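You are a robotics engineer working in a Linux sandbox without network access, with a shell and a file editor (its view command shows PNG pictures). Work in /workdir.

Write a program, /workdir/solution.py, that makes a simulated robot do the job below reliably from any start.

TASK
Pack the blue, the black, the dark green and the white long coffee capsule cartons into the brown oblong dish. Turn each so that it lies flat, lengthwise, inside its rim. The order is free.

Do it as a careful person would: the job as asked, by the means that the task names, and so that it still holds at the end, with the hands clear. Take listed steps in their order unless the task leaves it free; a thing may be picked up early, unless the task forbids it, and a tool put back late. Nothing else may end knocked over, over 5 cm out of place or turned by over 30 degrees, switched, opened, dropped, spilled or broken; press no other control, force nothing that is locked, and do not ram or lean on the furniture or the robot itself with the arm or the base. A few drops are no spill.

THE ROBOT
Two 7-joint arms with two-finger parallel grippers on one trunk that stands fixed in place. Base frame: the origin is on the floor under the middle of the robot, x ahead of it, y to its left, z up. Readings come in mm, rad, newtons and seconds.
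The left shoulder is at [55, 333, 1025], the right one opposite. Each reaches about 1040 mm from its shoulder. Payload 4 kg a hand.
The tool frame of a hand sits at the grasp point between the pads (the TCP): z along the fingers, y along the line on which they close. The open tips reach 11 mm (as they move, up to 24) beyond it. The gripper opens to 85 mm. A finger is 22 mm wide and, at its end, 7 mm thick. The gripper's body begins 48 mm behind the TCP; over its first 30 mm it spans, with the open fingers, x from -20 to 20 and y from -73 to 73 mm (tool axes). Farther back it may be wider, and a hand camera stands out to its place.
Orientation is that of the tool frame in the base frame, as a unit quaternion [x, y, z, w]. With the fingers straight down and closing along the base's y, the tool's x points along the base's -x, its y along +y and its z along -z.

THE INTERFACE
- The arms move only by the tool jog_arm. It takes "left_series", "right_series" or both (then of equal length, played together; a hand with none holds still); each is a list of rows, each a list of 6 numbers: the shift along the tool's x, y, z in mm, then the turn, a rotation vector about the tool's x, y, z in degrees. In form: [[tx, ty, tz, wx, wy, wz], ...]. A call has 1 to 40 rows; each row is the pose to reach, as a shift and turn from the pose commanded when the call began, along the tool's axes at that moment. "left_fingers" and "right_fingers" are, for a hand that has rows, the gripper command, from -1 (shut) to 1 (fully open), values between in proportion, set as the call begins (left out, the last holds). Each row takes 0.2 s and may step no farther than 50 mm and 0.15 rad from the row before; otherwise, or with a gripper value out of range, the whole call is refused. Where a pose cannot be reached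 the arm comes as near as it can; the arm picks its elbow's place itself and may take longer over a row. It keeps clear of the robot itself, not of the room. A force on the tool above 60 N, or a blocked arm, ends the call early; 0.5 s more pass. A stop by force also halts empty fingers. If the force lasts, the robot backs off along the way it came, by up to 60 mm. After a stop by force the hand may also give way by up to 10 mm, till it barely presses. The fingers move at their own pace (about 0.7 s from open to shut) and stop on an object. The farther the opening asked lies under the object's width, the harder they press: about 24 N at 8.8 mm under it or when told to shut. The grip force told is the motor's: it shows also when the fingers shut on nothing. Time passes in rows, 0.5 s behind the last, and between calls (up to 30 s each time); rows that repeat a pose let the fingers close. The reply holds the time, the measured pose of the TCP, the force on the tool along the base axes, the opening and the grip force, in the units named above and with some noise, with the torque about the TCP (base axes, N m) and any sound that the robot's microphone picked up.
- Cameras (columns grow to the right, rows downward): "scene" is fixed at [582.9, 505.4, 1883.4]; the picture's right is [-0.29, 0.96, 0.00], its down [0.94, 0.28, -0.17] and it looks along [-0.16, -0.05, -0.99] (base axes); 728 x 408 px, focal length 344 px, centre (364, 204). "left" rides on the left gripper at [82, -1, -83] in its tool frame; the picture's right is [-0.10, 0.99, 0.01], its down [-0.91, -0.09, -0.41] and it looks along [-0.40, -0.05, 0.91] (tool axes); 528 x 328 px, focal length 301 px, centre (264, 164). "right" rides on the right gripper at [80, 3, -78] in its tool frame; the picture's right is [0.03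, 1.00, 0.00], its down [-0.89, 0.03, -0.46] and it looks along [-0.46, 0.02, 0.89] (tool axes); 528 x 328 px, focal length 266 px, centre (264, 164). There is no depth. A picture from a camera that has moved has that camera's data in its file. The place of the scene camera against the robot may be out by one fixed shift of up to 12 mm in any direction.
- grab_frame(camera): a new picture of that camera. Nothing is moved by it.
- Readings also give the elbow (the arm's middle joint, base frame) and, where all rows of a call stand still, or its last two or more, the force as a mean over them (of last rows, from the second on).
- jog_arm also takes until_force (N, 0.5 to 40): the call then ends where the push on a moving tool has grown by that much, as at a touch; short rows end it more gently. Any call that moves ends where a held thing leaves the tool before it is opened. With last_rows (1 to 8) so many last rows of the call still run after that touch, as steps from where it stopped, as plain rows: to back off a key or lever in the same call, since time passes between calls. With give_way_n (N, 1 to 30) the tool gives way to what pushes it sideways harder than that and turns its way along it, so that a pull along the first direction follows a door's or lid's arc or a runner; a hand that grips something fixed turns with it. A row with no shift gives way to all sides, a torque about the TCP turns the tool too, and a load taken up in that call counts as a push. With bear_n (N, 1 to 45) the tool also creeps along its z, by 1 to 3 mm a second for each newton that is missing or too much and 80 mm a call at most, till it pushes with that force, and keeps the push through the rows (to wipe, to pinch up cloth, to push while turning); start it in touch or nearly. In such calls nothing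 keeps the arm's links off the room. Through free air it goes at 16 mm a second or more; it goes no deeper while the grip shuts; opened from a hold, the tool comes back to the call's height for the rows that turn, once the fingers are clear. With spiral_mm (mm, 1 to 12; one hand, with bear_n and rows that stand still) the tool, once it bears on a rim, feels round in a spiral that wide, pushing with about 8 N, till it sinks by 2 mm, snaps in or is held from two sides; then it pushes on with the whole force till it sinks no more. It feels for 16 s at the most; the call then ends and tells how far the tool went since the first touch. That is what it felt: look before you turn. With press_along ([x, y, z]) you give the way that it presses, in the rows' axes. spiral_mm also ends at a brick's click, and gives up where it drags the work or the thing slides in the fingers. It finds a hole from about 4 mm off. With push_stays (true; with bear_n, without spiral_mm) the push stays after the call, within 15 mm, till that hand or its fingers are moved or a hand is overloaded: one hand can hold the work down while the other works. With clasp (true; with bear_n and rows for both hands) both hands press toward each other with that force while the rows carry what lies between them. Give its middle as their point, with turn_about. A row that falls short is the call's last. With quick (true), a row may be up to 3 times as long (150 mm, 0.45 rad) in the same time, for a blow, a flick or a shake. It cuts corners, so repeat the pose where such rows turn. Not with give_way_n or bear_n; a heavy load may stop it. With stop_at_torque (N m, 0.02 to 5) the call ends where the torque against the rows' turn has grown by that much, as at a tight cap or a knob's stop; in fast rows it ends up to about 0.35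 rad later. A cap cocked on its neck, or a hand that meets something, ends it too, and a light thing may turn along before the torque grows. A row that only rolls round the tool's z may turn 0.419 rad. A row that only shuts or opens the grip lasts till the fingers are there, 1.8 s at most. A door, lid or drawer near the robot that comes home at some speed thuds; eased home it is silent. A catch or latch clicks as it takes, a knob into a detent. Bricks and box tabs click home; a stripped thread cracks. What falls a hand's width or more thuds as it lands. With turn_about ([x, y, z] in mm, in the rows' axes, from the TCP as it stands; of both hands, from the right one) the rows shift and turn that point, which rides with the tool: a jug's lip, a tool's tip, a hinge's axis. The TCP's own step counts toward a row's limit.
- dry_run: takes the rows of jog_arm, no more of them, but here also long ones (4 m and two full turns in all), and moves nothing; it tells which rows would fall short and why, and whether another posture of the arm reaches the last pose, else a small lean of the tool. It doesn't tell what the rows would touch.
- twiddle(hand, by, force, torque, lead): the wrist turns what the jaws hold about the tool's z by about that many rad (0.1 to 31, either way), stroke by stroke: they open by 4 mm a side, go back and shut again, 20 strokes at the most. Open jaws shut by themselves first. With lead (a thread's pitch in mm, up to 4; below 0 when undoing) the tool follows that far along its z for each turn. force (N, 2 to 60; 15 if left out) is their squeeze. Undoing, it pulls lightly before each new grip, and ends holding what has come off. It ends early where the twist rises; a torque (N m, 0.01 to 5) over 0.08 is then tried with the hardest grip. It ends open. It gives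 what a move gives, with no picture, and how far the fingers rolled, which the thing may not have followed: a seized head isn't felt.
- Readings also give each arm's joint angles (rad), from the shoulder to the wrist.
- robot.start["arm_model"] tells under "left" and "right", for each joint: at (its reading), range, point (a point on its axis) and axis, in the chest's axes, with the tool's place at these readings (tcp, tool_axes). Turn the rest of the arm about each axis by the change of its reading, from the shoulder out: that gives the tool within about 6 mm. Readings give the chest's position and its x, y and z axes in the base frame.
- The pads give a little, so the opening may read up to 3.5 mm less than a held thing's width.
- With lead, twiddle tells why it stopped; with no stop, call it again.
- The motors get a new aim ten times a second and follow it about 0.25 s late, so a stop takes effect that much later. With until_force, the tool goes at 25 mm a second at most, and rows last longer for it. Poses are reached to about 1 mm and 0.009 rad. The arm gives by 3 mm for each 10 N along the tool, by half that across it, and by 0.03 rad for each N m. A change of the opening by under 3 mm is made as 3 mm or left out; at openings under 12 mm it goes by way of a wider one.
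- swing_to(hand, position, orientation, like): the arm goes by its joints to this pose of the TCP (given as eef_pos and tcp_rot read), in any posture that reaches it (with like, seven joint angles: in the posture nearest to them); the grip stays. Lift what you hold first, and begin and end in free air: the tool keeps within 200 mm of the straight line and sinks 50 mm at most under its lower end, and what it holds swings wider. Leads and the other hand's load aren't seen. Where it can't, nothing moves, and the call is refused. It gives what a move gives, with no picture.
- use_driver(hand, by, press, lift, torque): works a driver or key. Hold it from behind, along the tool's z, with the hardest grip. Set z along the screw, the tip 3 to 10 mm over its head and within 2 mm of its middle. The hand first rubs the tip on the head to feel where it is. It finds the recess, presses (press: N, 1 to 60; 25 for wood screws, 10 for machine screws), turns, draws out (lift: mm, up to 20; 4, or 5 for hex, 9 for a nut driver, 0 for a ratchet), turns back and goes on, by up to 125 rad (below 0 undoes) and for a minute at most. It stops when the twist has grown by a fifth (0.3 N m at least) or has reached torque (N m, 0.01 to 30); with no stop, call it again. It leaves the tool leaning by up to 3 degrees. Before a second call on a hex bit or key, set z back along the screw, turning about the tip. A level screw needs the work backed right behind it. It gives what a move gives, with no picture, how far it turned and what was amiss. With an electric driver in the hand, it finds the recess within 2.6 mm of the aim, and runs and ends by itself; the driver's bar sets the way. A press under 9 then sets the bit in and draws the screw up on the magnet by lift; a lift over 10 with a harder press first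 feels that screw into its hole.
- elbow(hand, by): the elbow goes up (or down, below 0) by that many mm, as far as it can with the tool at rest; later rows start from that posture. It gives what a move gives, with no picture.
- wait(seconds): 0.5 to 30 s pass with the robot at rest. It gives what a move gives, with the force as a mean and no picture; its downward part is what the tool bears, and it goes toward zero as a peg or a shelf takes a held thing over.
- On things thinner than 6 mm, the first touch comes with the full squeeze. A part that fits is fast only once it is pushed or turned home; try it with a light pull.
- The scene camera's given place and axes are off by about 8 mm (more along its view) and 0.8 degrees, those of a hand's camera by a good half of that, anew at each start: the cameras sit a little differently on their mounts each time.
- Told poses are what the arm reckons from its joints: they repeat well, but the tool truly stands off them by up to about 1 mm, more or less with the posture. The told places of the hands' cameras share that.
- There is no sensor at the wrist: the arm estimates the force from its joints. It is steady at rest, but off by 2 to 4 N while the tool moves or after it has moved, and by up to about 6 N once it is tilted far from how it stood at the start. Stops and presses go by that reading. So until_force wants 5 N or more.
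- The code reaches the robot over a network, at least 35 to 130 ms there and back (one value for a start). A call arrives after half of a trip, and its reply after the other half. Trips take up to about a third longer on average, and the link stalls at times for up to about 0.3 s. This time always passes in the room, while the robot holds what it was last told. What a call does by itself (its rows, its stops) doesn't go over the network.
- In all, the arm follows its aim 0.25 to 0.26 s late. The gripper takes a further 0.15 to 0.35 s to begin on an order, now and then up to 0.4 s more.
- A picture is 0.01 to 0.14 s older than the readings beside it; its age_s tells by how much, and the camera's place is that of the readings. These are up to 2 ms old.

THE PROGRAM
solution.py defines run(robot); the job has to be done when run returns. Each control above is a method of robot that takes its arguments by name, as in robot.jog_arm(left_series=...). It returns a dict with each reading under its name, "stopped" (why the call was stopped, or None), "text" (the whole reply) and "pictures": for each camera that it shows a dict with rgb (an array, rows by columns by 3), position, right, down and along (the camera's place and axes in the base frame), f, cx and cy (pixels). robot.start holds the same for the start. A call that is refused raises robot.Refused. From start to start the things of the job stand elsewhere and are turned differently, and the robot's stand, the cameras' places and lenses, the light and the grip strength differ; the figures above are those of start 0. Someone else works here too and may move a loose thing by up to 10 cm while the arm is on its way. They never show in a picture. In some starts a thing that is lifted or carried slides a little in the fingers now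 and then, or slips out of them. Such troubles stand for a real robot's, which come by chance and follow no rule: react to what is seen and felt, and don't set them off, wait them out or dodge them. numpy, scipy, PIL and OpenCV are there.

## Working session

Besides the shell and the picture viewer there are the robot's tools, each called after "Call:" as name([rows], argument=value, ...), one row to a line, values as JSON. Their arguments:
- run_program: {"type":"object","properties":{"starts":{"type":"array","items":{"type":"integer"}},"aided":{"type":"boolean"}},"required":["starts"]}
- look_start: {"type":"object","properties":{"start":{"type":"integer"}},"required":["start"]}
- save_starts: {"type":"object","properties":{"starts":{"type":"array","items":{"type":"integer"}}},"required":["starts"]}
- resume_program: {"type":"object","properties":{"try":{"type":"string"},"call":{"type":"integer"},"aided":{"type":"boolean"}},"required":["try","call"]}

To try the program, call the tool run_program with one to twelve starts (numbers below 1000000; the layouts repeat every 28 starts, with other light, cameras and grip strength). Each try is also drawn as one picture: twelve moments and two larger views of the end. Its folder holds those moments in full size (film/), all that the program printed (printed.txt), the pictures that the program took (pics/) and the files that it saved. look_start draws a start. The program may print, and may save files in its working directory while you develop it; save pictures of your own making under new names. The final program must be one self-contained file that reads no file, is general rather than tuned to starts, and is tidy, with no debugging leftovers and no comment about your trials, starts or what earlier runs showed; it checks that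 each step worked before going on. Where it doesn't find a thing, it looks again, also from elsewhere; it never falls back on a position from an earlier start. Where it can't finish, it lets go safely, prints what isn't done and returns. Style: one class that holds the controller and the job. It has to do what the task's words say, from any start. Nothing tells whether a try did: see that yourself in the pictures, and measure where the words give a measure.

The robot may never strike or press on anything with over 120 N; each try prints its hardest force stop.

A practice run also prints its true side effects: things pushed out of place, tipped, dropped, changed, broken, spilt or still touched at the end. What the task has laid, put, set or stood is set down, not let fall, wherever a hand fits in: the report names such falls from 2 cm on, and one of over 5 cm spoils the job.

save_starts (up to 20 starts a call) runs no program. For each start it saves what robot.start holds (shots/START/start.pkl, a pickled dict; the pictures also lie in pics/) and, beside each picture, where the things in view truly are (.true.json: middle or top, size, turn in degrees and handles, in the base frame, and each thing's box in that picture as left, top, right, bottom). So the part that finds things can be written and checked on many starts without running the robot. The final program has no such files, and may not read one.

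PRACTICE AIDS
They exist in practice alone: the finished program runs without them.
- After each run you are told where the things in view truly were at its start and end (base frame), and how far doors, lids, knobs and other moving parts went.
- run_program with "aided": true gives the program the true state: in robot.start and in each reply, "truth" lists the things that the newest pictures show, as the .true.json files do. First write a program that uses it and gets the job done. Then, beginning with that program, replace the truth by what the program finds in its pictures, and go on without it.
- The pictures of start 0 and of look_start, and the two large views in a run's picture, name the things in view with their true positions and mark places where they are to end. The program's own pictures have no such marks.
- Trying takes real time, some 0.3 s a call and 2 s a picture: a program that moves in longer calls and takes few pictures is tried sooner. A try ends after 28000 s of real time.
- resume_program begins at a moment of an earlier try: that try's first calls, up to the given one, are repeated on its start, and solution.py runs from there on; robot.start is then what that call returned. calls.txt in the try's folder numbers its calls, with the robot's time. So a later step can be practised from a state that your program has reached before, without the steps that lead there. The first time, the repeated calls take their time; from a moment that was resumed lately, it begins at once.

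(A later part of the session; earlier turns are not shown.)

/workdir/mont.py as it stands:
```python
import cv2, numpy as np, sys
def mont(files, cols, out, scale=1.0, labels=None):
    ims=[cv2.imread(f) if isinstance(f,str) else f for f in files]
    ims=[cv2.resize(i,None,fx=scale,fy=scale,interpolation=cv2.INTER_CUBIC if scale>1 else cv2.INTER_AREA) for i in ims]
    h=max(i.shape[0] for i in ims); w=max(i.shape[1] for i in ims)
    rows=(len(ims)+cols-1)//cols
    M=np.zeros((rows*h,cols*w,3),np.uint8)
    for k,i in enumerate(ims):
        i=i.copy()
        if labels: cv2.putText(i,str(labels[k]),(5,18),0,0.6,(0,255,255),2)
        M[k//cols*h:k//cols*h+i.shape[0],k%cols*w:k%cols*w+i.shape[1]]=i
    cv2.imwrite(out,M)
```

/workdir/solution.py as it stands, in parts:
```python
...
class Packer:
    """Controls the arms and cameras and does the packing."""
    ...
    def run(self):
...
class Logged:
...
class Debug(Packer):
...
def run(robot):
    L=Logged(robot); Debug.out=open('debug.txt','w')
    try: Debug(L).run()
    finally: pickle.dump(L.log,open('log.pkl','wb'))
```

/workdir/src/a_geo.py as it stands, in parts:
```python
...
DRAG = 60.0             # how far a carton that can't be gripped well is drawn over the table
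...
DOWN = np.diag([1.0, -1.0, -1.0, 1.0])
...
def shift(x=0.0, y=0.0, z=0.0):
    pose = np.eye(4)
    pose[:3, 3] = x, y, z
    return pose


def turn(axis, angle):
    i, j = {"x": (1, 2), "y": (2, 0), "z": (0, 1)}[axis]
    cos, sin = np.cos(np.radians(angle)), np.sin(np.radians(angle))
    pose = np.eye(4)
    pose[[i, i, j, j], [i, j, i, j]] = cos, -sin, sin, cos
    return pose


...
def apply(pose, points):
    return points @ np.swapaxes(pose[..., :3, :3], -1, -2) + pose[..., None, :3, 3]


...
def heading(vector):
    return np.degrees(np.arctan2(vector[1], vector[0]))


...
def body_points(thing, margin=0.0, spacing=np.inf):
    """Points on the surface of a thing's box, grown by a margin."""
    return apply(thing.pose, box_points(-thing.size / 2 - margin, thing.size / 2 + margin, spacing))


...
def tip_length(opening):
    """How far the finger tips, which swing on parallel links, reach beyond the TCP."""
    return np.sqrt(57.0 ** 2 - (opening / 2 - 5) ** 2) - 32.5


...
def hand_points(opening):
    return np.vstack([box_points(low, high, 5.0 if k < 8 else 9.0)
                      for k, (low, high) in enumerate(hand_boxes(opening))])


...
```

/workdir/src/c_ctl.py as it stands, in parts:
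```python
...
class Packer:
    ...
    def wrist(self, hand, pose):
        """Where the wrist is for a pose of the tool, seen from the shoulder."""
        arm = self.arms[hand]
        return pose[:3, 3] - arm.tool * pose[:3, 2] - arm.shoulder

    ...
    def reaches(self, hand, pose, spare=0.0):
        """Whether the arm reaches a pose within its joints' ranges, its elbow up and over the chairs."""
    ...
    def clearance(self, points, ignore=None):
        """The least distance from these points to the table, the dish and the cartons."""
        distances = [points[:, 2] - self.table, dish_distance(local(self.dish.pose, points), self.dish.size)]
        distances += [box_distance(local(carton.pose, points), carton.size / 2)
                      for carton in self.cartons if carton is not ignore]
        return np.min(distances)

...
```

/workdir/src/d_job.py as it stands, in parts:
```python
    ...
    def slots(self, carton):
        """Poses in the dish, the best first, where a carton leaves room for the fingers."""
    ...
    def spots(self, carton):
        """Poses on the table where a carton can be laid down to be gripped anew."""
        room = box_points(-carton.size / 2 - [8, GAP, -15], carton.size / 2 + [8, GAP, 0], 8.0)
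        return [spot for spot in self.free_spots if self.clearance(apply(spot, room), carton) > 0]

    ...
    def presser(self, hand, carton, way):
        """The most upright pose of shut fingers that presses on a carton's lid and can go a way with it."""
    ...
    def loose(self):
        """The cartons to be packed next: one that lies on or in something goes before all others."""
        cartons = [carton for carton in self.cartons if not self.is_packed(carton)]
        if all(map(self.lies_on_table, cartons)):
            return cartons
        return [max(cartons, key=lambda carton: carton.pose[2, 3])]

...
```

```bash
cd /workdir; cat runs/009_start5/debug.txt | cut -c1-330; echo; head -40 runs/009_start20/debug.txt | cut -c1-330; tail -1 runs/009_start20/debug.txt | cut -c1-330
```

```text
   0.0 #1 survey scene bro~[868 159 788] y-174 s0.85 e[20 22 8]
  20.5 #11 look left dish bro[853 132 792] y-174 s0.89 e[3 -3 3] | whi[793 433 783] y71 s0.89 e[-3 2 3] | dar[897 417 783] y-89 s0.87 e[2 -3 3] | bla[991 -214 783] y134 s0.77 e[5 -0 3] | blu[795 -276 783] y116 s0.72 e[4 1 3]
  31.0 #15 look left carton bro[853 132 792] y-174 s0.89 e[3 -3 3] | dar[897 415 783] y-89 s0.94 e[-0 -3 3] | whi[793 431 783] y71 s0.94 e[-1 2 3] | bla[991 -214 783] y134 s0.77 e[5 -0 3] | blu[795 -276 783] y116 s0.72 e[4 1 3]
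  31.0 #15 carry left whi[793 431 783] y71 s0.94 e[-1 2 3] cost 2.3 [-53 0 18] [0 -18] open 54 
  56.2 #24 release dz 0.8 open 34.7 F 22 
  66.8 #30 look left dish bro[853 134 792] y-175 s0.91 e[3 -0 3] | dar[897 418 783] y-89 s0.89 e[3 -3 3] | whi[860 67 789] y5 s0.88 e[-2 2 3]P | bla[991 -213 783] y134 s0.83 e[5 -0 3] | blu[795 -276 783] y116 s0.72 e[4 1 3]
  76.5 #34 look left carton bro[853 134 792] y-175 s0.91 e[3 -0 3] | whi[860 67 789] y5 s0.88 e[-2 2 3]P | blu[794 -276 783] y116 s0.99 e[4 1 3] | bla[992 -212 783] y134 s0.83 e[4 1 3] | dar[897 418 783] y-89 s0.89 e[3 -3 3]
  76.5 #34 carry left blu[794 -276 783] y116 s0.99 e[4 1 3] cost 5.4 [79 1 17] [-4 34] open 56 
  97.3 #43 release dz 0.4 open 34.7 F 22 
 106.0 #49 look left dish bro[853 132 792] y-174 s0.91 e[3 -2 3] | blu[854 127 789] y-174 s0.94 e[3 -1 3]P | whi[860 67 789] y5 s0.93 e[-2 2 3]P | dar[896 418 783] y-89 s0.86 e[3 -2 3] | bla[992 -212 783] y134 s0.83 e[4 1 3]
 106.0 #49 push [-105 -13]
 123.0 #58 look left dish bro[853 132 792] y-174 s0.90 e[3 -2 3] | blu[859 84 789] y-175 s0.96 e[2 -2 3]P | dar[897 417 783] y-89 s0.88 e[2 -3 3] | whi[863 48 789] y-175 s0.86 e[3 -2 3]P | bla[992 -212 783] y134 s0.83 e[4 1 3]
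 131.2 #62 look left carton bro[853 132 792] y-174 s0.90 e[3 -2 3] | blu[859 84 789] y-175 s0.96 e[2 -2 3]P | whi[863 48 789] y-175 s0.86 e[3 -2 3]P | dar[895 416 783] y-89 s0.99 e[1 -1 3] | bla[992 -212 783] y134 s0.83 e[4 1 3]
 131.2 #62 DRAG dar[895 416 783] y-89 s0.99 e[1 -1 3] [-60 0 0] cost 10.0
 149.2 #70   strayed dar~[835 416 783] y-89 s0.99 e[2 28 3] -> 
 149.2 #70 look left carton bro[853 132 792] y-174 s0.90 e[3 -2 3] | blu[859 84 789] y-175 s0.96 e[2 -2 3]P | whi[863 48 789] y-175 s0.86 e[3 -2 3]P | dar[864 415 783] y-85 s0.94 e[-0 -1 3] | bla[992 -212 783] y134 s0.83 e[4 1 3]
 149.2 #70 DRAG dar[864 415 783] y-85 s0.94 e[-0 -1 3] [-60 0 0] cost 8.5
 172.3 #78   strayed dar~[804 415 783] y-85 s0.94 e[1 29 3] -> 
 172.3 #78 look left carton bro[853 132 792] y-174 s0.90 e[3 -2 3] | blu[859 84 789] y-175 s0.96 e[2 -2 3]P | whi[863 48 789] y-175 s0.86 e[3 -2 3]P | dar[834 417 783] y103 s0.95 e[-0 1 3] | bla[992 -212 783] y134 s0.83 e[4 1 3]
 172.3 #78 carry left dar[834 417 783] y103 s0.95 e[-0 1 3] cost 5.2 [26 4 18] [-12 18] open 52 
 192.9 #87 release dz 10.6 open 34.7 F 23 
 200.3 #93 look left dish bro[853 131 792] y-174 s0.92 e[3 -3 3] | dar[855 142 789] y-174 s0.94 e[2 -2 3]P | blu[859 82 789] y-174 s0.94 e[2 -3 3]P | whi[863 47 789] y-175 s0.88 e[2 -3 3]P | bla[992 -212 783] y134 s0.83 e[4 1 3]
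 200.3 #93 push [-105 -29]
 216.6 #102 look left dish bro[853 131 792] y-174 s0.93 e[3 -3 3] | blu[859 83 789] y-174 s0.94 e[2 -2 3]P | dar[857 118 789] y-175 s0.93 e[2 -2 3]P | whi[863 47 789] y-175 s0.86 e[2 -2 3]P | bla[992 -212 783] y134 s0.83 e[4 1 3]
 240.8 #112 look right carton bro[853 131 792] y-174 s0.93 e[3 -3 3] | blu[859 83 789] y-174 s0.94 e[2 -2 3]P | dar[857 118 789] y-175 s0.93 e[2 -2 3]P | whi[863 47 789] y-175 s0.86 e[2 -2 3]P | bla[990 -210 783] y134 s0.93 e[2 1 3]
 240.8 #112 DRAG bla[990 -210 783] y134 s0.93 e[2 1 3] [-60 0 0] cost 12.6
 263.4 #120 look right carton bro[853 131 792] y-174 s0.93 e[3 -3 3] | blu[859 83 789] y-174 s0.94 e[2 -2 3]P | dar[857 118 789] y-175 s0.93 e[2 -2 3]P | whi[863 47 789] y-175 s0.86 e[2 -2 3]P | bla[934 -212 783] y-46 s0.91 e[-1 -0 3]
 263.4 #120 carry right bla[934 -212 783] y-46 s0.91 e[-1 -0 3] cost 7.6 [-105 -4 26] [7 -34] open 57 
 288.6 #129 release dz -0.9 open 34.7 F 22 
 297.6 #135 look right dish bro[852 133 792] y-174 s0.91 e[2 -1 3] | blu[858 85 789] y-174 s0.93 e[1 0 3]P | whi[861 49 789] y-174 s0.91 e[1 0 3]P | bla[848 189 789] y6 s0.89 e[-1 -2 3]P | dar[856 122 789] y-174 s0.89 e[1 1 3]P
 304.3 #136 END bro[852 133 792] y-174 s0.91 e[2 -1 3] | blu[858 85 789] y-174 s0.93 e[1 0 3]P | whi[861 49 789] y-174 s0.91 e[1 0 3]P | bla[848 189 789] y6 s0.89 e[-1 -2 3]P | dar[856 122 789] y-174 s0.89 e[1 1 3]P cpu 44

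   0.0 #1 survey scene bro~[695 790 788] y-136 s0.89 e[-6 -11 -4]
  24.4 #11 look left dish bro[693 802 783] y-135 s0.86 e[1 -1 0] | dar[435 945 774] y-143 s0.83 e[-2 1 0]
  24.4 #11 survey scene bro[693 802 783] y-135 s0.86 e[1 -1 0] | dar[435 945 774] y-143 s0.83 e[-2 1 0] | blu~[793 392 774] y-145 s0.97 e[1 -1 0] | bla~[216 1002 774] y-7 s0.87 e[-2 -0 0] | whi~[962 655 774] y-102 s0.77 e[-1 -1 0]
  36.8 #15 look left carton bro[693 802 783] y-135 s0.86 e[1 -1 0] | blu[793 391 774] y-145 s0.97 e[0 -1 0] | dar[435 945 774] y-143 s0.83 e[-2 1 0] | bla~[216 1002 774] y-7 s0.87 e[-2 -0 0] | whi~[962 655 774] y-102 s0.77 e[-1 -1 0]
  36.8 #15 carry left blu[793 391 774] y-145 s0.97 e[0 -1 0] cost 1.2 [0 0 18] [0 18] open 54 
  55.5 #24 release dz 13.9 open 34.6 F 22 
  62.6 #30   strayed whi~[962 655 774] y-102 s0.77 e[-1 -1 0] -> 
  62.6 #30 look left dish bro[693 802 783] y-135 s0.88 e[0 -1 0] | blu[737 757 780] y-135 s0.98 e[0 -0 0]P | dar[435 945 774] y-143 s0.86 e[-1 1 0] | bla~[216 1002 774] y-7 s0.87 e[-2 -0 0]
  62.6 #31 survey scene bro[693 802 783] y-135 s0.88 e[0 -1 0] | blu[737 757 780] y-135 s0.98 e[0 -0 0]P | dar[435 945 774] y-143 s0.86 e[-1 1 0] | bla~[216 1002 774] y-7 s0.87 e[-2 -0 0] | whi~[962 655 774] y-102 s0.79 e[-1 -1 0]
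  73.2 #35 look left carton bro[693 802 783] y-135 s0.88 e[0 -1 0] | blu[737 757 780] y-135 s0.98 e[0 -0 0]P | dar[437 944 774] y-143 s0.96 e[-1 -1 0] | bla[213 1001 774] y173 s0.73 e[-1 -1 0] | whi~[962 655 774] y-102 s0.79 e[-1 -1 0]
  73.2 #35 carry left dar[437 944 774] y-143 s0.96 e[-1 -1 0] cost 1.2 [0 0 18] [0 18] open 54 
  93.0 #44 release dz 2.1 open 35.3 F 23 
 100.0 #50   strayed whi~[962 655 774] y-102 s0.79 e[-1 -1 0] -> 
 100.0 #50 look left dish bro[693 801 783] y-135 s0.88 e[0 -1 0] | blu[737 757 780] y-135 s0.98 e[0 -1 0]P | dar[696 799 780] y-135 s0.91 e[0 -0 0]P | bla[213 1001 774] y173 s0.73 e[-1 -1 0] | whi[964 653 774] y-102 s0.70 e[-3 -4 0]
 100.0 #50 push [-105 -15]
 118.3 #59   strayed whi[964 653 774] y-102 s0.70 e[-3 -4 0] -> 
 118.3 #59 look left dish bro[693 801 783] y-135 s0.87 e[0 -1 0] | dar[729 768 780] y-135 s0.92 e[1 -1 0]P | blu[753 741 780] y-135 s0.90 e[-1 -1 0]P | bla[213 1001 774] y173 s0.73 e[-1 -1 0]
 118.3 #60 survey scene bro[693 801 783] y-135 s0.87 e[0 -1 0] | dar[729 768 780] y-135 s0.92 e[1 -1 0]P | blu[753 741 780] y-135 s0.90 e[-1 -1 0]P | bla[213 1001 774] y173 s0.73 e[-1 -1 0] | whi~[961 655 774] y-102 s0.79 e[-1 -1 0]
 131.2 #64 look left carton bro[693 801 783] y-135 s0.87 e[0 -1 0] | dar[729 768 780] y-135 s0.92 e[1 -1 0]P | blu[753 741 780] y-135 s0.90 e[-1 -1 0]P | bla[214 1001 774] y173 s0.84 e[-0 -1 0] | whi~[961 655 774] y-102 s0.79 e[-1 -1 0]
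 131.2 #64 carry left bla[214 1001 774] y173 s0.84 e[-0 -1 0] cost 1.4 [0 0 18] [0 -18] open 54 
 153.7 #73 release dz 3.3 open 35.3 F 23 
 162.2 #79   strayed whi~[961 655 774] y-102 s0.79 e[-1 -1 0] -> 
 162.2 #79 look left dish bro[693 801 783] y-135 s0.86 e[0 -1 0] | dar[729 768 780] y-135 s0.92 e[1 -1 0]P | blu[754 741 780] y-135 s0.86 e[-0 -1 0]P | bla[686 810 780] y45 s0.81 e[-0 0 0]P
 162.2 #80 survey scene bro[693 801 783] y-135 s0.86 e[0 -1 0] | dar[729 768 780] y-135 s0.92 e[1 -1 0]P | blu[754 741 780] y-135 s0.86 e[-0 -1 0]P | bla[686 810 780] y45 s0.81 e[-0 0 0]P
 168.6 #82 survey scene bro[693 801 783] y-135 s0.86 e[0 -1 0] | dar[729 768 780] y-135 s0.92 e[1 -1 0]P | blu[754 741 780] y-135 s0.86 e[-0 -1 0]P | bla[686 810 780] y45 s0.81 e[-0 0 0]P | whi~[962 655 774] y-102 s0.78 e[-1 -1 0]
 168.6 #83 survey left bro[693 801 783] y-135 s0.86 e[0 -1 0] | dar[729 768 780] y-135 s0.92 e[1 -1 0]P | blu[754 741 780] y-135 s0.86 e[-0 -1 0]P | bla[686 810 780] y45 s0.81 e[-0 0 0]P | whi~[962 655 774] y-102 s0.78 e[-1 -1 0]
 168.6 #83 push [-105 -30]
 185.2 #92   strayed whi~[962 655 774] y-102 s0.78 e[-1 -1 0] -> 
 185.2 #92 look left dish bro[693 802 783] y-135 s0.87 e[0 -1 0] | blu[753 741 780] y-135 s0.86 e[-1 -1 0]P | dar[729 768 780] y-135 s0.85 e[1 -1 0]P | bla[704 794 780] y-135 s0.85 e[1 -1 0]P
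 185.2 #93 survey scene bro[693 802 783] y-135 s0.87 e[0 -1 0] | blu[753 741 780] y-135 s0.86 e[-1 -1 0]P | dar[729 768 780] y-135 s0.85 e[1 -1 0]P | bla[704 794 780] y-135 s0.85 e[1 -1 0]P
 199.8 #97 survey scene bro[693 802 783] y-135 s0.87 e[0 -1 0] | blu[753 741 780] y-135 s0.86 e[-1 -1 0]P | dar[729 768 780] y-135 s0.85 e[1 -1 0]P | bla[704 794 780] y-135 s0.85 e[1 -1 0]P | whi~[961 655 774] y-102 s0.78 e[-1 -0 0]
 199.8 #98 survey right bro[693 802 783] y-135 s0.87 e[0 -1 0] | blu[753 741 780] y-135 s0.86 e[-1 -1 0]P | dar[729 768 780] y-135 s0.85 e[1 -1 0]P | bla[704 794 780] y-135 s0.85 e[1 -1 0]P | whi~[961 655 774] y-102 s0.78 e[-1 -0 0]
 212.4 #104   strayed whi~[961 655 774] y-102 s0.78 e[-1 -0 0] -> whi[961 655 774] y78 s0.81 e[0 1 0] | whi[962 655 774] y78 s0.81 e[0 1 0] | whi[961 655 774] y-102 s0.81 e[-0 -1 0]
 212.4 #104 look left carton bro[693 802 783] y-135 s0.87 e[0 -1 0] | blu[753 741 780] y-135 s0.86 e[-1 -1 0]P | dar[729 768 780] y-135 s0.85 e[1 -1 0]P | bla[704 794 780] y-135 s0.85 e[1 -1 0]P | whi[961 655 774] y-102 s0.81 e[-0 -0 0]
 212.4 #104 SETBACK the fingers can't get at the white carton /  []
 220.2 #108   strayed whi[961 655 774] y-102 s0.81 e[-0 -0 0] -> whi[965 654 774] y-102 s0.79 e[-1 -4 0] | whi[965 654 774] y78 s0.79 e[1 4 0] | whi[965 654 774] y-102 s0.79 e[-1 -4 0]
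 220.2 #108 look left dish bro[693 802 783] y-135 s0.87 e[0 -1 0] | blu[754 740 780] y-135 s0.88 e[-1 -2 0]P | dar[729 767 780] y-135 s0.87 e[0 -1 0]P | bla[704 794 780] y-135 s0.86 e[0 -1 0]P | whi[965 654 774] y-102 s0.79 e[-1 -4 0]
 227.9 #112 look left carton bro[693 802 783] y-135 s0.87 e[0 -1 0] | blu[754 740 780] y-135 s0.88 e[-1 -2 0]P | dar[729 767 780] y-135 s0.87 e[0 -1 0]P | bla[704 794 780] y-135 s0.86 e[0 -1 0]P | whi[962 655 774] y-102 s0.84 e[-1 -1 0]
 227.9 #112 SETBACK the fingers can't get at the white carton /  []
 234.6 #116   strayed whi[962 655 774] y-102 s0.84 e[-1 -1 0] -> 
 626.4 #310 END bro[693 802 783] y-135 s0.87 e[0 -1 0] | blu[754 740 780] y-135 s0.93 e[-1 -2 0]P | dar[729 768 780] y-135 s0.88 e[1 -1 0]P | bla[704 794 780] y-135 s0.84 e[1 -1 0]P | whi[962 655 774] y78 s0.83 e[1 1 0] cpu 151
```

View /workdir/runs/009_start20/film.png

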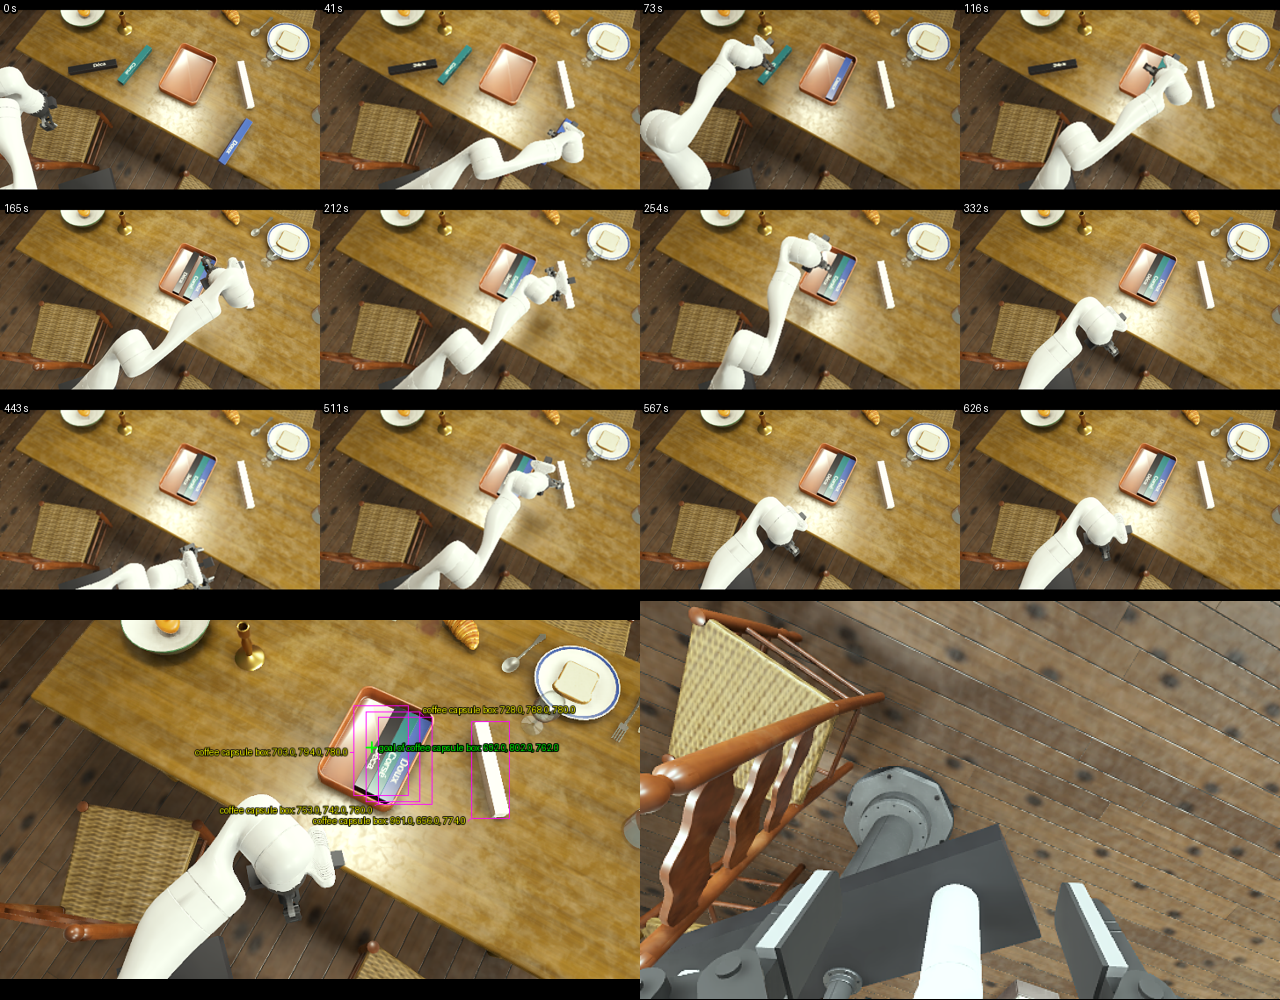

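```bash
cd /workdir && cat > rr.py <<'EOF'
# deterministic replay of a run with the code in a given file, up to a call
import pickle,sys,io,importlib.util,numpy as np
class Stop(BaseException): pass
class Rob:
    class Refused(Exception): pass
    def __init__(s,L,stop): s.L=L; s.start=L[0][2]; s.i=0; s.stop=stop
    def __getattr__(s,name):
        def call(**kw):
            if s.i>=s.stop: raise Stop()
            s.i+=1; assert s.L[s.i][0]==name,(s.i,name,s.L[s.i][0]); return s.L[s.i][2]
        return call
def load(code='solution.py'):
    sp=importlib.util.spec_from_file_location('sol',code); m=importlib.util.module_from_spec(sp); sp.loader.exec_module(m); return m
def upto(path,n,m,out=None):
    L=pickle.load(open(path+'/log.pkl','rb')); m.Debug.out=out or io.StringIO()
    P=m.Debug(m.Logged(Rob(L,n)))
    try: P.run()
    except Stop: pass
    return P,L
KEYS=('state','hand','table','sizes','mounts','dish','cartons','held','free_spots','doubts','setbacks')
def dump(P,f): pickle.dump(({k:getattr(P,k) for k in KEYS},P.robot.start),open(f,'wb'))
def restore(f,m):
    d,start=pickle.load(open(f,'rb')) if isinstance(f,str) else f
    P=m.Packer(m.SimpleNamespace(start=start)); P.__dict__.update(d); return P
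np.set_printoptions(precision=1,suppress=True,linewidth=200)
EOF
cat > t8.py <<'EOF'
from rr import *
m=load(); P,L=upto('runs/009_start20',104,m); dump(P,'s20.pkl')
for r,idx in (('20',(22,23,24,25)),('5',(85,86,87,88,63,64,65,66))):
    L=pickle.load(open(f'runs/009_start{r}/log.pkl','rb'))
    for i in idx:
        n,kw,re=L[i]
        if n=='jog_arm': print(r,i,len(kw['left_series']),np.array(kw['left_series'][-1]),kw.get('until_force'),re['time'],re['left_eef_pos'],re['left_force'],re['left_wrist_torque'],re['stopped'])
EOF
python3 t8.py
```

```text
Setback: the fingers can't get at the white carton.
20 22 19 [ 163.1 -331.7   32.     2.9    0.5   -9.2] None 51.8 [737.1, 757.0, 867.6] [-0.4, 0.5, 0.8] [-0.2, -0.11, 0.09] None
20 24 3 [-23.9   0.1  71.5  -0.2  -0.5  -0.2] 6 55.5 [736.7, 757.0, 812.1] [-0.3, 0.9, 0.1] [0.09, -0.29, 0.12] stopped in row 3 (left hand): the force on the tool changed by as much as was asked; the commanded pose now lies on the row's line, as far along as the tool got
20 25 1 [0. 0. 0. 0. 0. 0.] None 57.0 [736.7, 757.0, 811.9] [0.1, 0.4, 0.0] [0.04, -0.1, 0.1] None
5 85 24 [288.7  48.2  57.7  16.1  -8.8 -81.5] None 189.3 [825.9, 140.7, 875.7] [2.7, -0.7, 0.7] [-0.11, 0.43, 0.16] None
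5 87 3 [-23.1   0.3  69.   -0.2   0.1  -0.4] 6 192.9 [826.1, 141.0, 819.5] [2.4, -0.6, 2.2] [-0.1, 0.34, 0.25] stopped in row 3 (left hand): the force on the tool changed by as much as was asked; the commanded pose now lies on the row's line, as far along as the tool got
5 88 1 [0. 0. 0. 0. 0. 0.] None 194.2 [824.7, 140.9, 819.7] [2.9, 0.0, 0.9] [-0.14, 0.51, 0.09] None
5 63 7 [-11.6 -20.7 182.1  -0.1  -1.1  -0.4] None 135.0 [894.6, 416.2, 857.2] [2.5, 0.4, 0.9] [-0.16, 0.43, 0.13] None
5 64 2 [-14.7  -0.1  32.7   0.2   0.1   0. ] 6 137.2 [895.2, 416.1, 830.9] [4.0, 1.8, 2.1] [-0.26, 0.52, -0.07] stopped in row 2 (left hand): the force on the tool changed by as much as was asked; the commanded pose now lies on the row's line, as far along as the tool got
5 65 11 [-55.3  -6.5 -22.5  -0.   -0.   -0. ] None 140.0 [834.6, 416.0, 829.7] [1.2, -1.3, 4.2] [-0.39, 0.34, 0.28] None
5 66 3 [ 17.   -0.1 -36.2  -0.   -0.   -0. ] None 141.3 [834.9, 416.5, 868.3] [2.2, -1.0, -0.4] [0.01, 0.25, 0.26] None
```

```bash
cd /workdir && cat > t9.py <<'EOF'
import pickle,sys,glob,numpy as np
np.set_printoptions(precision=1,suppress=True,linewidth=200)
for p in sys.argv[1:]:
    L=pickle.load(open(p+'/log.pkl','rb')); prev=L[0][2]
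    for i,(n,kw,re) in enumerate(L):
        if n!='jog_arm': continue
        h='left' if 'left_series' in kw else 'right'
        if kw.get('until_force'):
            d=np.linalg.norm(kw[h+'_series'][-1][:3]); went=np.subtract(re[h+'_eef_pos'],prev[h+'_eef_pos'])
            print(p[-8:],i,'uf',kw['until_force'],'w%.0f'%re[h+'_width'],'ask %.0f went %.1f'%(d,np.linalg.norm(went)),went,'F0',prev[h+'_force'],'F',re[h+'_force'],'STOP' if re['stopped'] else '', 'dt %.1f'%(re['time']-prev['time']))
        prev=re
EOF
python3 t9.py runs/009_start20 runs/009_start5; python3 - <<'EOF'
import pickle
L=pickle.load(open('/workdir/runs/009_start20/log.pkl','rb'))
print(L[24][2]['text'])
EOF
```

```text
_start20 18 uf 8 w54 ask 55 went 55.1 [  0.3  -1.4 -55.1] F0 [0.5, 0.3, 1.9] F [-0.4, -0.2, 0.4]  dt 3.1
_start20 24 uf 6 w35 ask 75 went 55.5 [ -0.4   0.  -55.5] F0 [-0.4, 0.5, 0.8] F [-0.3, 0.9, 0.1] STOP dt 3.7
_start20 38 uf 8 w54 ask 56 went 56.2 [ -0.6  -1.4 -56.2] F0 [-0.4, 0.5, -0.7] F [0.9, 0.8, 1.0]  dt 3.1
_start20 44 uf 6 w35 ask 74 went 66.2 [  2.1   1.5 -66.1] F0 [0.9, 0.2, -0.2] F [1.2, 0.2, -0.3] STOP dt 4.1
_start20 53 uf 7 w0 ask 50 went 49.6 [ -0.6   0.7 -49.6] F0 [-0.7, 0.3, 0.6] F [0.6, 0.6, 0.3]  dt 3.6
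_start20 54 uf 9 w0 ask 53 went 52.6 [ 35.7 -38.6   1. ] F0 [0.6, 0.6, 0.3] F [-1.3, 0.9, 0.6]  dt 2.7
_start20 67 uf 8 w54 ask 57 went 56.6 [ -1.2  -0.8 -56.6] F0 [0.8, 1.7, 0.9] F [-0.1, 0.0, 0.0]  dt 3.2
_start20 73 uf 6 w35 ask 73 went 63.2 [  0.7   1.3 -63.2] F0 [0.5, 0.6, 0.6] F [0.5, 0.1, 0.8] STOP dt 4.0
_start20 86 uf 7 w0 ask 50 went 50.2 [ -0.5   0.  -50.2] F0 [1.4, -0.4, 0.2] F [0.7, -1.7, 0.3]  dt 2.9
_start20 87 uf 9 w0 ask 30 went 30.1 [ 21.3 -21.3   0.7] F0 [0.7, -1.7, 0.3] F [-1.5, 0.9, -0.7]  dt 1.8
9_start5 18 uf 8 w54 ask 55 went 56.3 [  0.5  -1.3 -56.3] F0 [1.8, -0.6, 0.4] F [1.8, -0.9, 0.2]  dt 3.2
9_start5 24 uf 6 w35 ask 74 went 67.5 [  0.6   0.2 -67.5] F0 [0.2, 0.7, 0.5] F [1.7, 1.7, 1.7] STOP dt 4.2
9_start5 37 uf 8 w56 ask 56 went 56.6 [  4.    2.  -56.4] F0 [2.1, -0.9, 1.9] F [0.5, 0.6, 0.1]  dt 3.3
9_start5 43 uf 6 w35 ask 74 went 68.1 [  0.3   0.4 -68.1] F0 [2.3, -1.6, -0.7] F [0.6, -0.3, 1.2] STOP dt 4.1
9_start5 52 uf 7 w0 ask 50 went 50.3 [  1.4   0.7 -50.3] F0 [1.7, -0.7, -0.9] F [1.1, 0.8, 2.2]  dt 3.1
9_start5 53 uf 9 w0 ask 48 went 48.2 [  4.7 -48.    0.7] F0 [1.1, 0.8, 2.2] F [1.1, 1.6, 0.2]  dt 2.6
9_start5 64 uf 6 w0 ask 36 went 26.3 [  0.6  -0.1 -26.3] F0 [2.5, 0.4, 0.9] F [4.0, 1.8, 2.1] STOP dt 2.2
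9_start5 72 uf 6 w0 ask 36 went 26.5 [ -0.1   0.2 -26.5] F0 [1.5, 0.0, 1.0] F [1.5, 0.5, 2.4] STOP dt 2.2
9_start5 81 uf 8 w52 ask 55 went 54.7 [  9.8   2.6 -53.8] F0 [1.1, -0.1, 0.7] F [3.0, 0.5, 0.3]  dt 3.2
9_start5 87 uf 6 w35 ask 73 went 56.2 [  0.2   0.3 -56.2] F0 [2.7, -0.7, 0.7] F [2.4, -0.6, 2.2] STOP dt 3.6
9_start5 96 uf 7 w0 ask 49 went 48.7 [  0.9   0.2 -48.7] F0 [2.0, -0.3, -0.6] F [2.4, -0.8, 1.1]  dt 3.0
9_start5 97 uf 9 w0 ask 29 went 28.0 [  2.1 -27.9   0.5] F0 [2.4, -0.8, 1.1] F [2.6, 1.7, 0.5]  dt 1.8
9_start5 114 uf 6 w0 ask 35 went 25.7 [  1.8  -1.  -25.6] F0 [1.5, 0.0, 1.1] F [-0.1, -0.2, 1.2] STOP dt 2.3
9_start5 123 uf 8 w57 ask 56 went 56.3 [  5.5   5.5 -55.8] F0 [0.8, 0.8, 0.9] F [0.7, 2.6, 2.3]  dt 3.2
9_start5 129 uf 6 w35 ask 74 went 69.2 [ -0.6   0.6 -69.2] F0 [0.4, -0.9, -1.1] F [-0.1, 0.0, 1.2] STOP dt 4.2
time: 55.5
left_eef_pos: [736.7, 757.0, 812.1]
left_tcp_rot: [0.912, 0.379, 0.146, -0.06]
left_force: [-0.3, 0.9, 0.1]
left_wrist_torque: [0.09, -0.29, 0.12]
left_width: 34.6
left_grasp_force: 22.5
left_joint angles: [-0.609, 1.26, -0.36, 0.503, 0.464, 1.112, -0.386]
left_elbow: [384.9, 564.0, 1155.0]
right_eef_pos: [368.5, -473.5, 1129.7]
right_tcp_rot: [0.593, 0.805, 0.0, 0.0]
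right_force: [-0.3, -0.9, -0.7]
right_wrist_torque: [0.17, -0.04, 0.08]
right_width: 85.1
right_grasp_force: 0.1
right_joint angles: [0.082, 0.054, 0.562, 1.543, -0.03, 1.553, 2.351]
right_elbow: [85.9, -334.0, 1445.0]
left joints allow a turn about the tool's z of: [3.491, -2.793]
chest position: [0.1, 0.3, 1024.7]
chest axes: [[1.0, 0.0, 0.0], [0.0, 1.0, 0.0], [0.0, 0.0, 1.0]]
stopped in row 3 (left hand): the force on the tool changed by as much as was asked; the commanded pose now lies on the row's line, as far along as the tool got
```

```bash
cd /workdir && python3 t9.py runs/005_start* | grep "uf [0-9]* w3" | cut -c1-150
```

```text
5_start1 25 uf 6 w35 ask 61 went 55.4 [  0.5   0.  -55.4] F0 [-0.6, 0.7, -0.8] F [-1.2, -0.6, -0.7] STOP dt 3.4
5_start1 43 uf 6 w35 ask 61 went 56.1 [  0.1   1.1 -56.1] F0 [-2.5, -0.1, -0.5] F [-1.4, 1.5, 1.7] STOP dt 3.3
5_start1 69 uf 6 w34 ask 61 went 56.1 [ -1.   -0.8 -56.1] F0 [-0.5, 1.0, 0.2] F [-1.3, 0.4, -0.4] STOP dt 3.3
5_start1 95 uf 6 w35 ask 60 went 55.2 [  0.4  -0.6 -55.2] F0 [-0.7, 0.5, -1.9] F [-2.3, 0.5, 1.4] STOP dt 3.2
_start11 24 uf 6 w34 ask 60 went 52.5 [  0.3  -0.1 -52.5] F0 [-1.0, 0.5, 1.7] F [-0.8, 0.0, 1.0] STOP dt 3.2
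_start11 54 uf 6 w35 ask 61 went 55.7 [  1.2   0.7 -55.7] F0 [-0.8, 1.0, 2.1] F [0.8, 0.5, 1.7] STOP dt 3.4
_start11 80 uf 6 w35 ask 61 went 55.7 [  0.3   0.4 -55.7] F0 [-0.2, 1.3, 1.4] F [-1.5, -1.2, 2.1] STOP dt 3.3
_start11 106 uf 6 w38 ask 61 went 53.2 [ -0.6   0.4 -53.2] F0 [0.0, 1.7, 1.0] F [0.0, 0.2, 0.8] STOP dt 3.2
_start15 24 uf 6 w35 ask 61 went 54.4 [  0.8   1.4 -54.4] F0 [-0.2, 0.6, -0.6] F [0.3, 0.4, 2.9] STOP dt 3.2
_start15 42 uf 6 w35 ask 61 went 55.9 [ -0.9  -0.2 -55.9] F0 [-1.3, 0.7, 0.4] F [-0.1, 1.0, 5.4]  dt 3.1
_start15 68 uf 6 w34 ask 60 went 56.5 [  1.1  -0.3 -56.5] F0 [-1.2, 0.1, -1.0] F [-1.6, 0.1, -0.2] STOP dt 3.3
_start17 24 uf 6 w33 ask 61 went 46.9 [ -0.4   0.7 -46.9] F0 [0.1, 0.2, 0.3] F [0.4, -0.7, 0.7] STOP dt 3.1
_start17 50 uf 6 w34 ask 61 went 51.7 [  0.4  -0.2 -51.7] F0 [0.3, -0.4, -0.2] F [-1.9, 0.0, 2.0] STOP dt 3.1
_start17 76 uf 6 w34 ask 62 went 56.8 [ -0.4   0.9 -56.8] F0 [-2.1, -1.1, 0.3] F [-1.6, -0.8, 1.3] STOP dt 3.4
_start17 103 uf 6 w37 ask 60 went 51.5 [  0.3   0.8 -51.5] F0 [-1.4, 1.1, 0.0] F [-1.0, 0.2, -1.1] STOP dt 3.2
5_start2 24 uf 6 w35 ask 61 went 56.2 [  0.3  -0.5 -56.2] F0 [0.7, 1.4, 0.6] F [-1.2, 2.0, 0.9] STOP dt 3.4
5_start2 42 uf 6 w35 ask 61 went 56.2 [  0.7   0.  -56.2] F0 [-0.5, 1.0, 0.2] F [-0.4, 0.6, 2.1] STOP dt 3.3
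5_start2 68 uf 6 w35 ask 61 went 51.4 [ -0.4  -1.  -51.4] F0 [-0.8, 0.1, 0.5] F [-1.1, 1.3, 2.1] STOP dt 3.2
5_start2 94 uf 6 w35 ask 61 went 51.3 [ -0.7  -0.2 -51.3] F0 [-1.1, 0.2, 0.1] F [-0.8, 0.5, 0.7] STOP dt 3.2
_start20 24 uf 6 w35 ask 61 went 53.6 [ -1.2   1.7 -53.6] F0 [-0.4, 1.5, 0.6] F [0.3, 0.1, 1.9] STOP dt 3.3
_start20 42 uf 6 w35 ask 62 went 51.0 [  0.6   0.4 -51. ] F0 [0.5, 1.2, 0.0] F [-0.2, 1.3, 1.9] STOP dt 3.2
_start20 68 uf 6 w35 ask 61 went 56.0 [  0.6   0.3 -56. ] F0 [-0.2, -0.4, -1.6] F [1.2, -0.3, 0.1] STOP dt 3.3
_start21 24 uf 6 w35 ask 61 went 55.9 [ -0.9  -0.4 -55.9] F0 [-0.3, 1.0, -0.5] F [-0.6, 1.4, 1.7] STOP dt 3.3
_start21 42 uf 6 w35 ask 61 went 56.2 [  0.8   1.1 -56.2] F0 [-2.7, -1.4, 1.2] F [-1.7, -0.9, -0.9] STOP dt 3.2
_start21 68 uf 6 w35 ask 62 went 55.6 [  1.1  -0.5 -55.6] F0 [-2.0, 0.0, -1.2] F [-1.1, -0.1, 1.5] STOP dt 3.2
_start21 94 uf 6 w34 ask 61 went 56.1 [ -0.3   0.3 -56.1] F0 [1.0, 1.9, 0.0] F [-0.4, 3.5, 3.8] STOP dt 3.2
_start24 25 uf 6 w35 ask 61 went 55.9 [  0.4   0.6 -55.9] F0 [0.2, -0.3, -1.6] F [-0.8, -0.1, -0.3] STOP dt 3.3
_start24 43 uf 6 w35 ask 62 went 57.0 [ -0.8  -0.9 -57. ] F0 [0.8, -0.3, -2.7] F [-0.5, 0.8, -3.1] STOP dt 3.3
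_start24 69 uf 6 w35 ask 60 went 56.1 [  0.2   0.8 -56.1] F0 [0.4, 0.3, -1.2] F [0.7, 0.5, -0.3] STOP dt 3.3
_start24 97 uf 6 w38 ask 60 went 51.0 [  0.3  -0.7 -51. ] F0 [1.3, 1.9, 1.0] F [1.3, 0.1, 1.3] STOP dt 3.2
5_start3 24 uf 6 w34 ask 62 went 56.7 [ -0.4   1.1 -56.7] F0 [0.0, 1.0, -1.1] F [-0.2, -0.6, -1.3] STOP dt 3.5
5_start3 55 uf 6 w32 ask 61 went 49.7 [  1.3  -0.3 -49.7] F0 [-0.8, 0.0, 0.8] F [-1.2, 2.0, -0.9] STOP dt 3.2
5_start3 81 uf 6 w33 ask 61 went 55.6 [  0.1   1.9 -55.6] F0 [0.0, 0.1, -1.3] F [-0.4, 0.4, 0.9] STOP dt 3.4
5_start3 107 uf 6 w34 ask 61 went 56.3 [  0.9   0.6 -56.3] F0 [0.3, 0.6, -2.0] F [-0.7, 1.4, -0.9] STOP dt 3.4
5_start5 24 uf 6 w34 ask 61 went 56.0 [  1.   -0.5 -56. ] F0 [1.0, 0.3, 1.0] F [2.4, -1.2, 2.7] STOP dt 3.5
5_start5 42 uf 6 w35 ask 61 went 56.7 [  0.    0.3 -56.7] F0 [3.1, -0.2, 1.3] F [2.1, -0.4, 5.0]  dt 3.1
5_start5 68 uf 6 w36 ask 61 went 53.2 [ -0.2  -0.4 -53.2] F0 [2.7, 1.7, 1.8] F [1.3, 0.0, 0.0] STOP dt 3.4
5_start5 109 uf 6 w34 ask 62 went 56.9 [  1.2   0.9 -56.9] F0 [2.2, -0.2, 0.6] F [-0.7, -0.2, 4.0] STOP dt 3.3
5_start6 24 uf 6 w35 ask 60 went 52.9 [  1.2   0.2 -52.9] F0 [0.9, -0.2, -1.2] F [-0.4, -0.4, 0.6] STOP dt 3.3
5_start6 42 uf 6 w35 ask 61 went 53.6 [  1.3  -0.5 -53.6] F0 [-0.3, -0.1, -2.0] F [-0.6, -0.9, -1.1] STOP dt 3.3
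5_start6 68 uf 6 w35 ask 61 went 56.5 [  0.4  -0.5 -56.5] F0 [0.7, -0.7, -0.1] F [-0.1, 0.1, 0.2] STOP dt 3.4
5_start6 94 uf 6 w35 ask 61 went 55.8 [  0.   -0.4 -55.8] F0 [1.1, -0.9, -0.7] F [-0.3, 0.1, 0.9] STOP dt 3.4
5_start7 24 uf 6 w35 ask 61 went 55.6 [ -1.8  -0.1 -55.6] F0 [-1.7, 0.7, -1.0] F [-0.4, 1.5, -0.3] STOP dt 3.2
5_start7 42 uf 6 w35 ask 61 went 55.6 [  0.3   0.  -55.6] F0 [0.7, 1.6, -0.8] F [-0.3, 1.1, -1.3] STOP dt 3.2
5_start7 68 uf 6 w36 ask 61 went 56.2 [ -1.6   0.  -56.2] F0 [0.5, -0.3, -1.1] F [-1.6, 0.2, -0.7] STOP dt 3.2
5_start7 94 uf 6 w35 ask 60 went 55.2 [ -0.2   0.3 -55.2] F0 [-1.2, 2.0, 0.8] F [-1.5, -0.8, 2.8] STOP dt 3.2
```

```bash
cd /workdir && cat > t10.py <<'EOF'
from rr import *
import cv2
from mont import mont
m=load(); ims=[]
for r,idx in (('20',(23,43,72)),('5',(23,86,128))):
  for i in idx:
    L=pickle.load(open(f'runs/009_start{r}/log.pkl','rb'))
    re=L[i][2]; h=L[i][1]['camera']
    print(r,i,L[i-1][2][h+'_eef_pos'],[ {k:v for k,v in x.items() if k not in('box','name','size')} for x in re['truth'] if 'coffee' in x['name'] and x['centre'][2]>820])
    ims.append(np.ascontiguousarray(re['pictures'][h]['rgb'][...,::-1]))
cv2.imwrite('v/a.png',np.vstack([np.hstack(ims[:3]),np.hstack(ims[3:])]))
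EOF
python3 t10.py
```

```text
20 23 [737.1, 757.0, 867.6] [{'centre': [738.0, 757.0, 835.0], 'yaw': 135.0, 'tilt': 3, 'foot_top_z': [812.0, 859.0]}]
20 43 [693.2, 797.8, 866.5] [{'centre': [694.0, 798.0, 848.0], 'yaw': 134.0, 'tilt': 0, 'foot_top_z': [830.0, 867.0]}]
20 72 [684.8, 808.8, 865.0] [{'centre': [685.0, 808.0, 843.0], 'yaw': 135.0, 'tilt': 1, 'foot_top_z': [823.0, 863.0]}]
5 23 [806.5, 64.9, 875.1] [{'centre': [858.0, 70.0, 861.0], 'yaw': 96.0, 'tilt': 0, 'foot_top_z': [842.0, 879.0]}]
5 86 [825.9, 140.7, 875.7] [{'centre': [850.0, 143.0, 842.0], 'yaw': 95.0, 'tilt': 18, 'foot_top_z': [785.0, 898.0]}]
5 128 [744.2, 176.5, 884.1] [{'centre': [846.0, 187.0, 851.0], 'yaw': 96.0, 'tilt': 7, 'foot_top_z': [816.0, 885.0]}]
```

View /workdir/v/a.png

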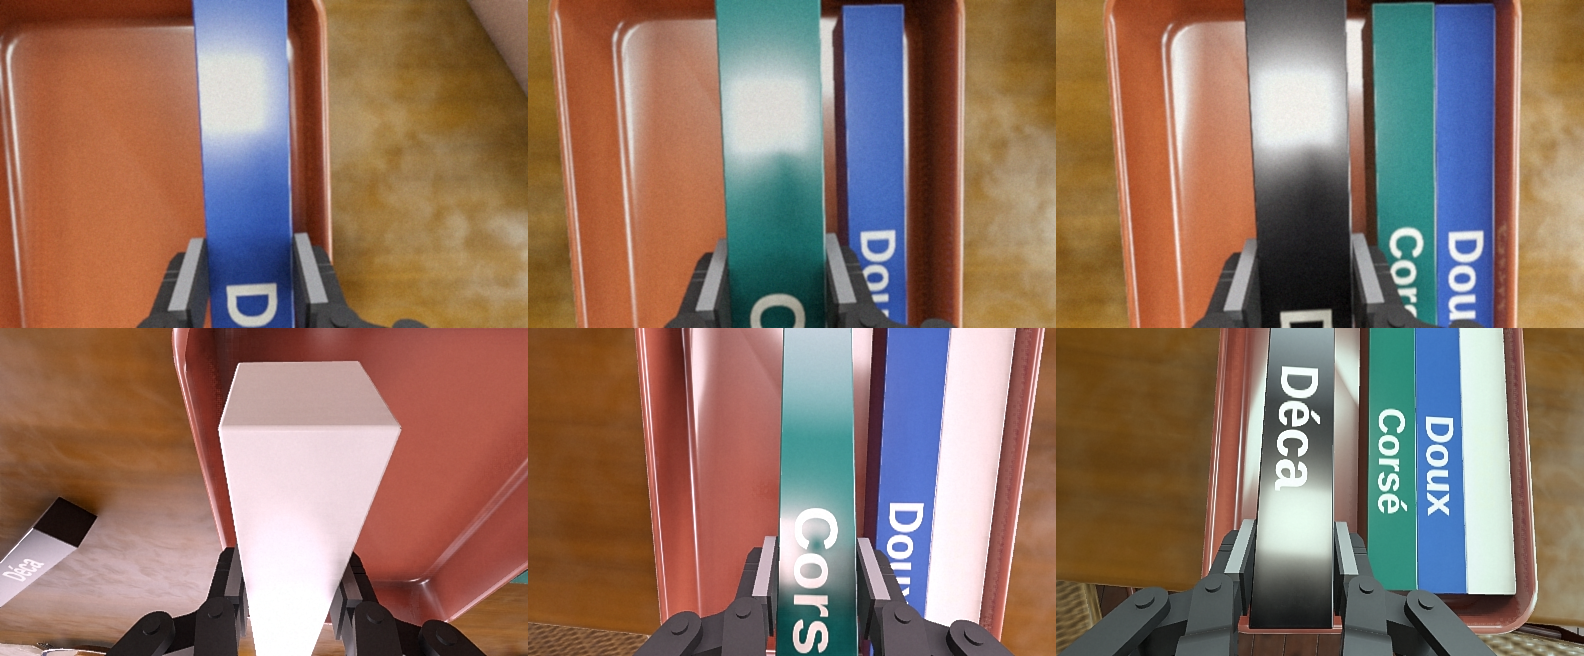

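```bash
cd /workdir && cat > t11.py <<'EOF'
from rr import *
m=load(); globals().update({k:v for k,v in m.__dict__.items() if not k.startswith('__')}); P=restore('s20.pkl',m)
carton=P.loose()[0]; hand='left'; self=P
print(P.slots(carton), [s[:3,3] for s in P.free_spots], [s[:3,3] for s in P.spots(carton)])
ground = np.vstack([[pose[:3, 3] for pose in self.free_spots + [carton.pose]], body_points(self.dish, -70.0),
                            *(other.pose[:3, 3] for other in self.cartons if other.exact)])
hull = cv2.convexHull(ground[:, :2].astype(np.float32))
start, points = carton.pose, body_points(carton, -2.0, 8.0)
for direction in range(0, 360, 30):
    step = DRAG * turn("z", direction)[:3, 0]
    pose = self.presser(hand, carton, shift(*step))
    print(direction,pose is None, cv2.pointPolygonTest(hull, tuple((start[:3, 3] + step)[:2].tolist()), True),min(self.clearance(points + part * step, carton) for part in (0.25, 0.5, 0.75, 1.1)))
lid = (carton.pose @ shift(z=carton.size[2] / 2))[:3, 3]
for lean in range(10, 75, 3):
    pose = (shift(*lid) @ turn("z", heading(lid - self.arms[hand].shoulder)) @ turn("y", -lean) @ DOWN@ shift(11, 0, -tip_length(0)))
    print(lean,np.linalg.norm(P.wrist(hand,pose)),P.arms[hand].upper+P.arms[hand].fore,[self.reaches(hand, shift(z=-6) @ pose, s) for s in (0,4)],self.clearance(apply(pose, hand_points(0.0)), carton))
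EOF
python3 t11.py; cat src/x_drag.py
```

```text
[array([[ -0.7,   0.7,   0. , 654.1],
       [ -0.7,  -0.7,   0. , 840.5],
       [  0. ,   0. ,   1. , 779.7],
       [  0. ,   0. ,   0. ,   1. ]]), array([[ -0.7,   0.7,   0. , 647.2],
       [ -0.7,  -0.7,   0. , 847.4],
       [  0. ,   0. ,   1. , 779.7],
       [  0. ,   0. ,   0. ,   1. ]])] [array([ 213.9, 1001.1,  773.7]), array([436.8, 944. , 773.7]), array([792.6, 391.3, 773.7])] [array([ 213.9, 1001.1,  773.7]), array([436.8, 944. , 773.7]), array([792.6, 391.3, 773.7])]
0 True -60.0 2.0
30 True -60.000020459415005 2.0
60 True -58.19827437562109 2.0
90 True -43.104546258323545 2.0
120 False -16.46102372510452 2.0
150 True 14.593262651996138 2.0
180 True 41.737250650516565 2.0
210 True 27.636946195183103 2.0
240 True -2.6937266953500645 2.0
270 False -32.3025757550375 2.0
300 True -53.2560011654534 2.0
330 True -60.000020459415005 2.0
10 916.2221925756503 735.1113009948626 [False, False] 36.0
13 898.7712207957234 735.1113009948626 [False, False] 36.0
16 881.4040109982642 735.1113009948626 [False, False] 36.0
19 864.1746446463401 735.1113009948626 [False, False] 36.0
22 847.1401884809437 735.1113009948626 [False, False] 36.0
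25 830.3607528108145 735.1113009948626 [False, False] 36.0
28 813.8995082011639 735.1113009948626 [False, False] 36.0
31 797.822646615255 735.1113009948626 [False, False] 36.0
34 782.199270809088 735.1113009948626 [False, False] 36.0
37 767.1011937695049 735.1113009948626 [False, False] 36.0
40 752.6026285477573 735.1113009948626 [False, False] 36.0
43 738.7797484080793 735.1113009948626 [False, False] 36.0
46 725.7100983141598 735.1113009948626 [False, False] 36.0
49 713.4718420036523 735.1113009948626 [True, False] 36.0
52 702.1428348205033 735.1113009948626 [True, True] 36.0
55 691.7995215126954 735.1113009948626 [True, True] 36.0
58 682.5156704767063 735.1113009948626 [False, False] 36.0
61 674.3609710636215 735.1113009948626 [False, False] 36.0
64 667.3995375243878 735.1113009948626 [False, False] 36.0
67 661.6883802056517 735.1113009948626 [False, False] 36.0
70 657.2759193199122 735.1113009948626 [False, False] 36.0
73 654.2006262805361 735.1113009948626 [False, False] 36.0
    def run(self):
        self.robot.grab_frame(camera='scene'); self.truth(); self.hand='left'
        c=[c for c in self.cartons if not self.is_packed(c)][0]
        sh=self.arms['left'].shoulder
        print(self.arms['left'])
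        for rep in range(2):
            e=np.sign(local(c.pose,sh)[0])
            spot=(c.pose@shift(e*60*(1-rep),0,18))[:3,3]; b=heading(spot-sh)
            for lean in range(10,61,3):
                tip=turn('z',b)@turn('y',-lean)@DOWN
                pose=shift(*spot)@tip@shift(11,0,-tip_length(0))
                if self.reaches('left',shift(z=-6)@pose,4): break
            self.note('lean',lean,c.pose[:3,3],heading(c.pose[:3,0]))
            self.travel(shift(z=25)@pose,opening=0.0); self.robot.grab_frame(camera='left')
            self.note(np.array(self.state['left_force']))
            self.move(shift(z=-6)@pose,until_force=6)
            self.note('touch',(self.tool()-pose)[:3,3],np.array(self.state['left_force']),self.state['stopped'])
            goal=shift(*(-60*turn('z',b)[:2,0]))@self.tool()
            if rep==0: self.move(goal,speed=40.,bear_n=7,press_along=(-self.tool()[2,:3]).tolist())
            else: self.move(shift(z=-1)@goal,speed=40.)
            self.note('drag',(self.tool()-goal)[:3,3],np.array(self.state['left_force']),self.state['stopped'])
            self.robot.grab_frame(camera='left')
            self.move(shift(z=40)@self.tool()); self.robot.grab_frame(camera='scene'); self.truth()
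            c=[c for c in self.cartons if not self.is_packed(c)][0]
            self.note(c.pose[:3,3],heading(c.pose[:3,0]))
```

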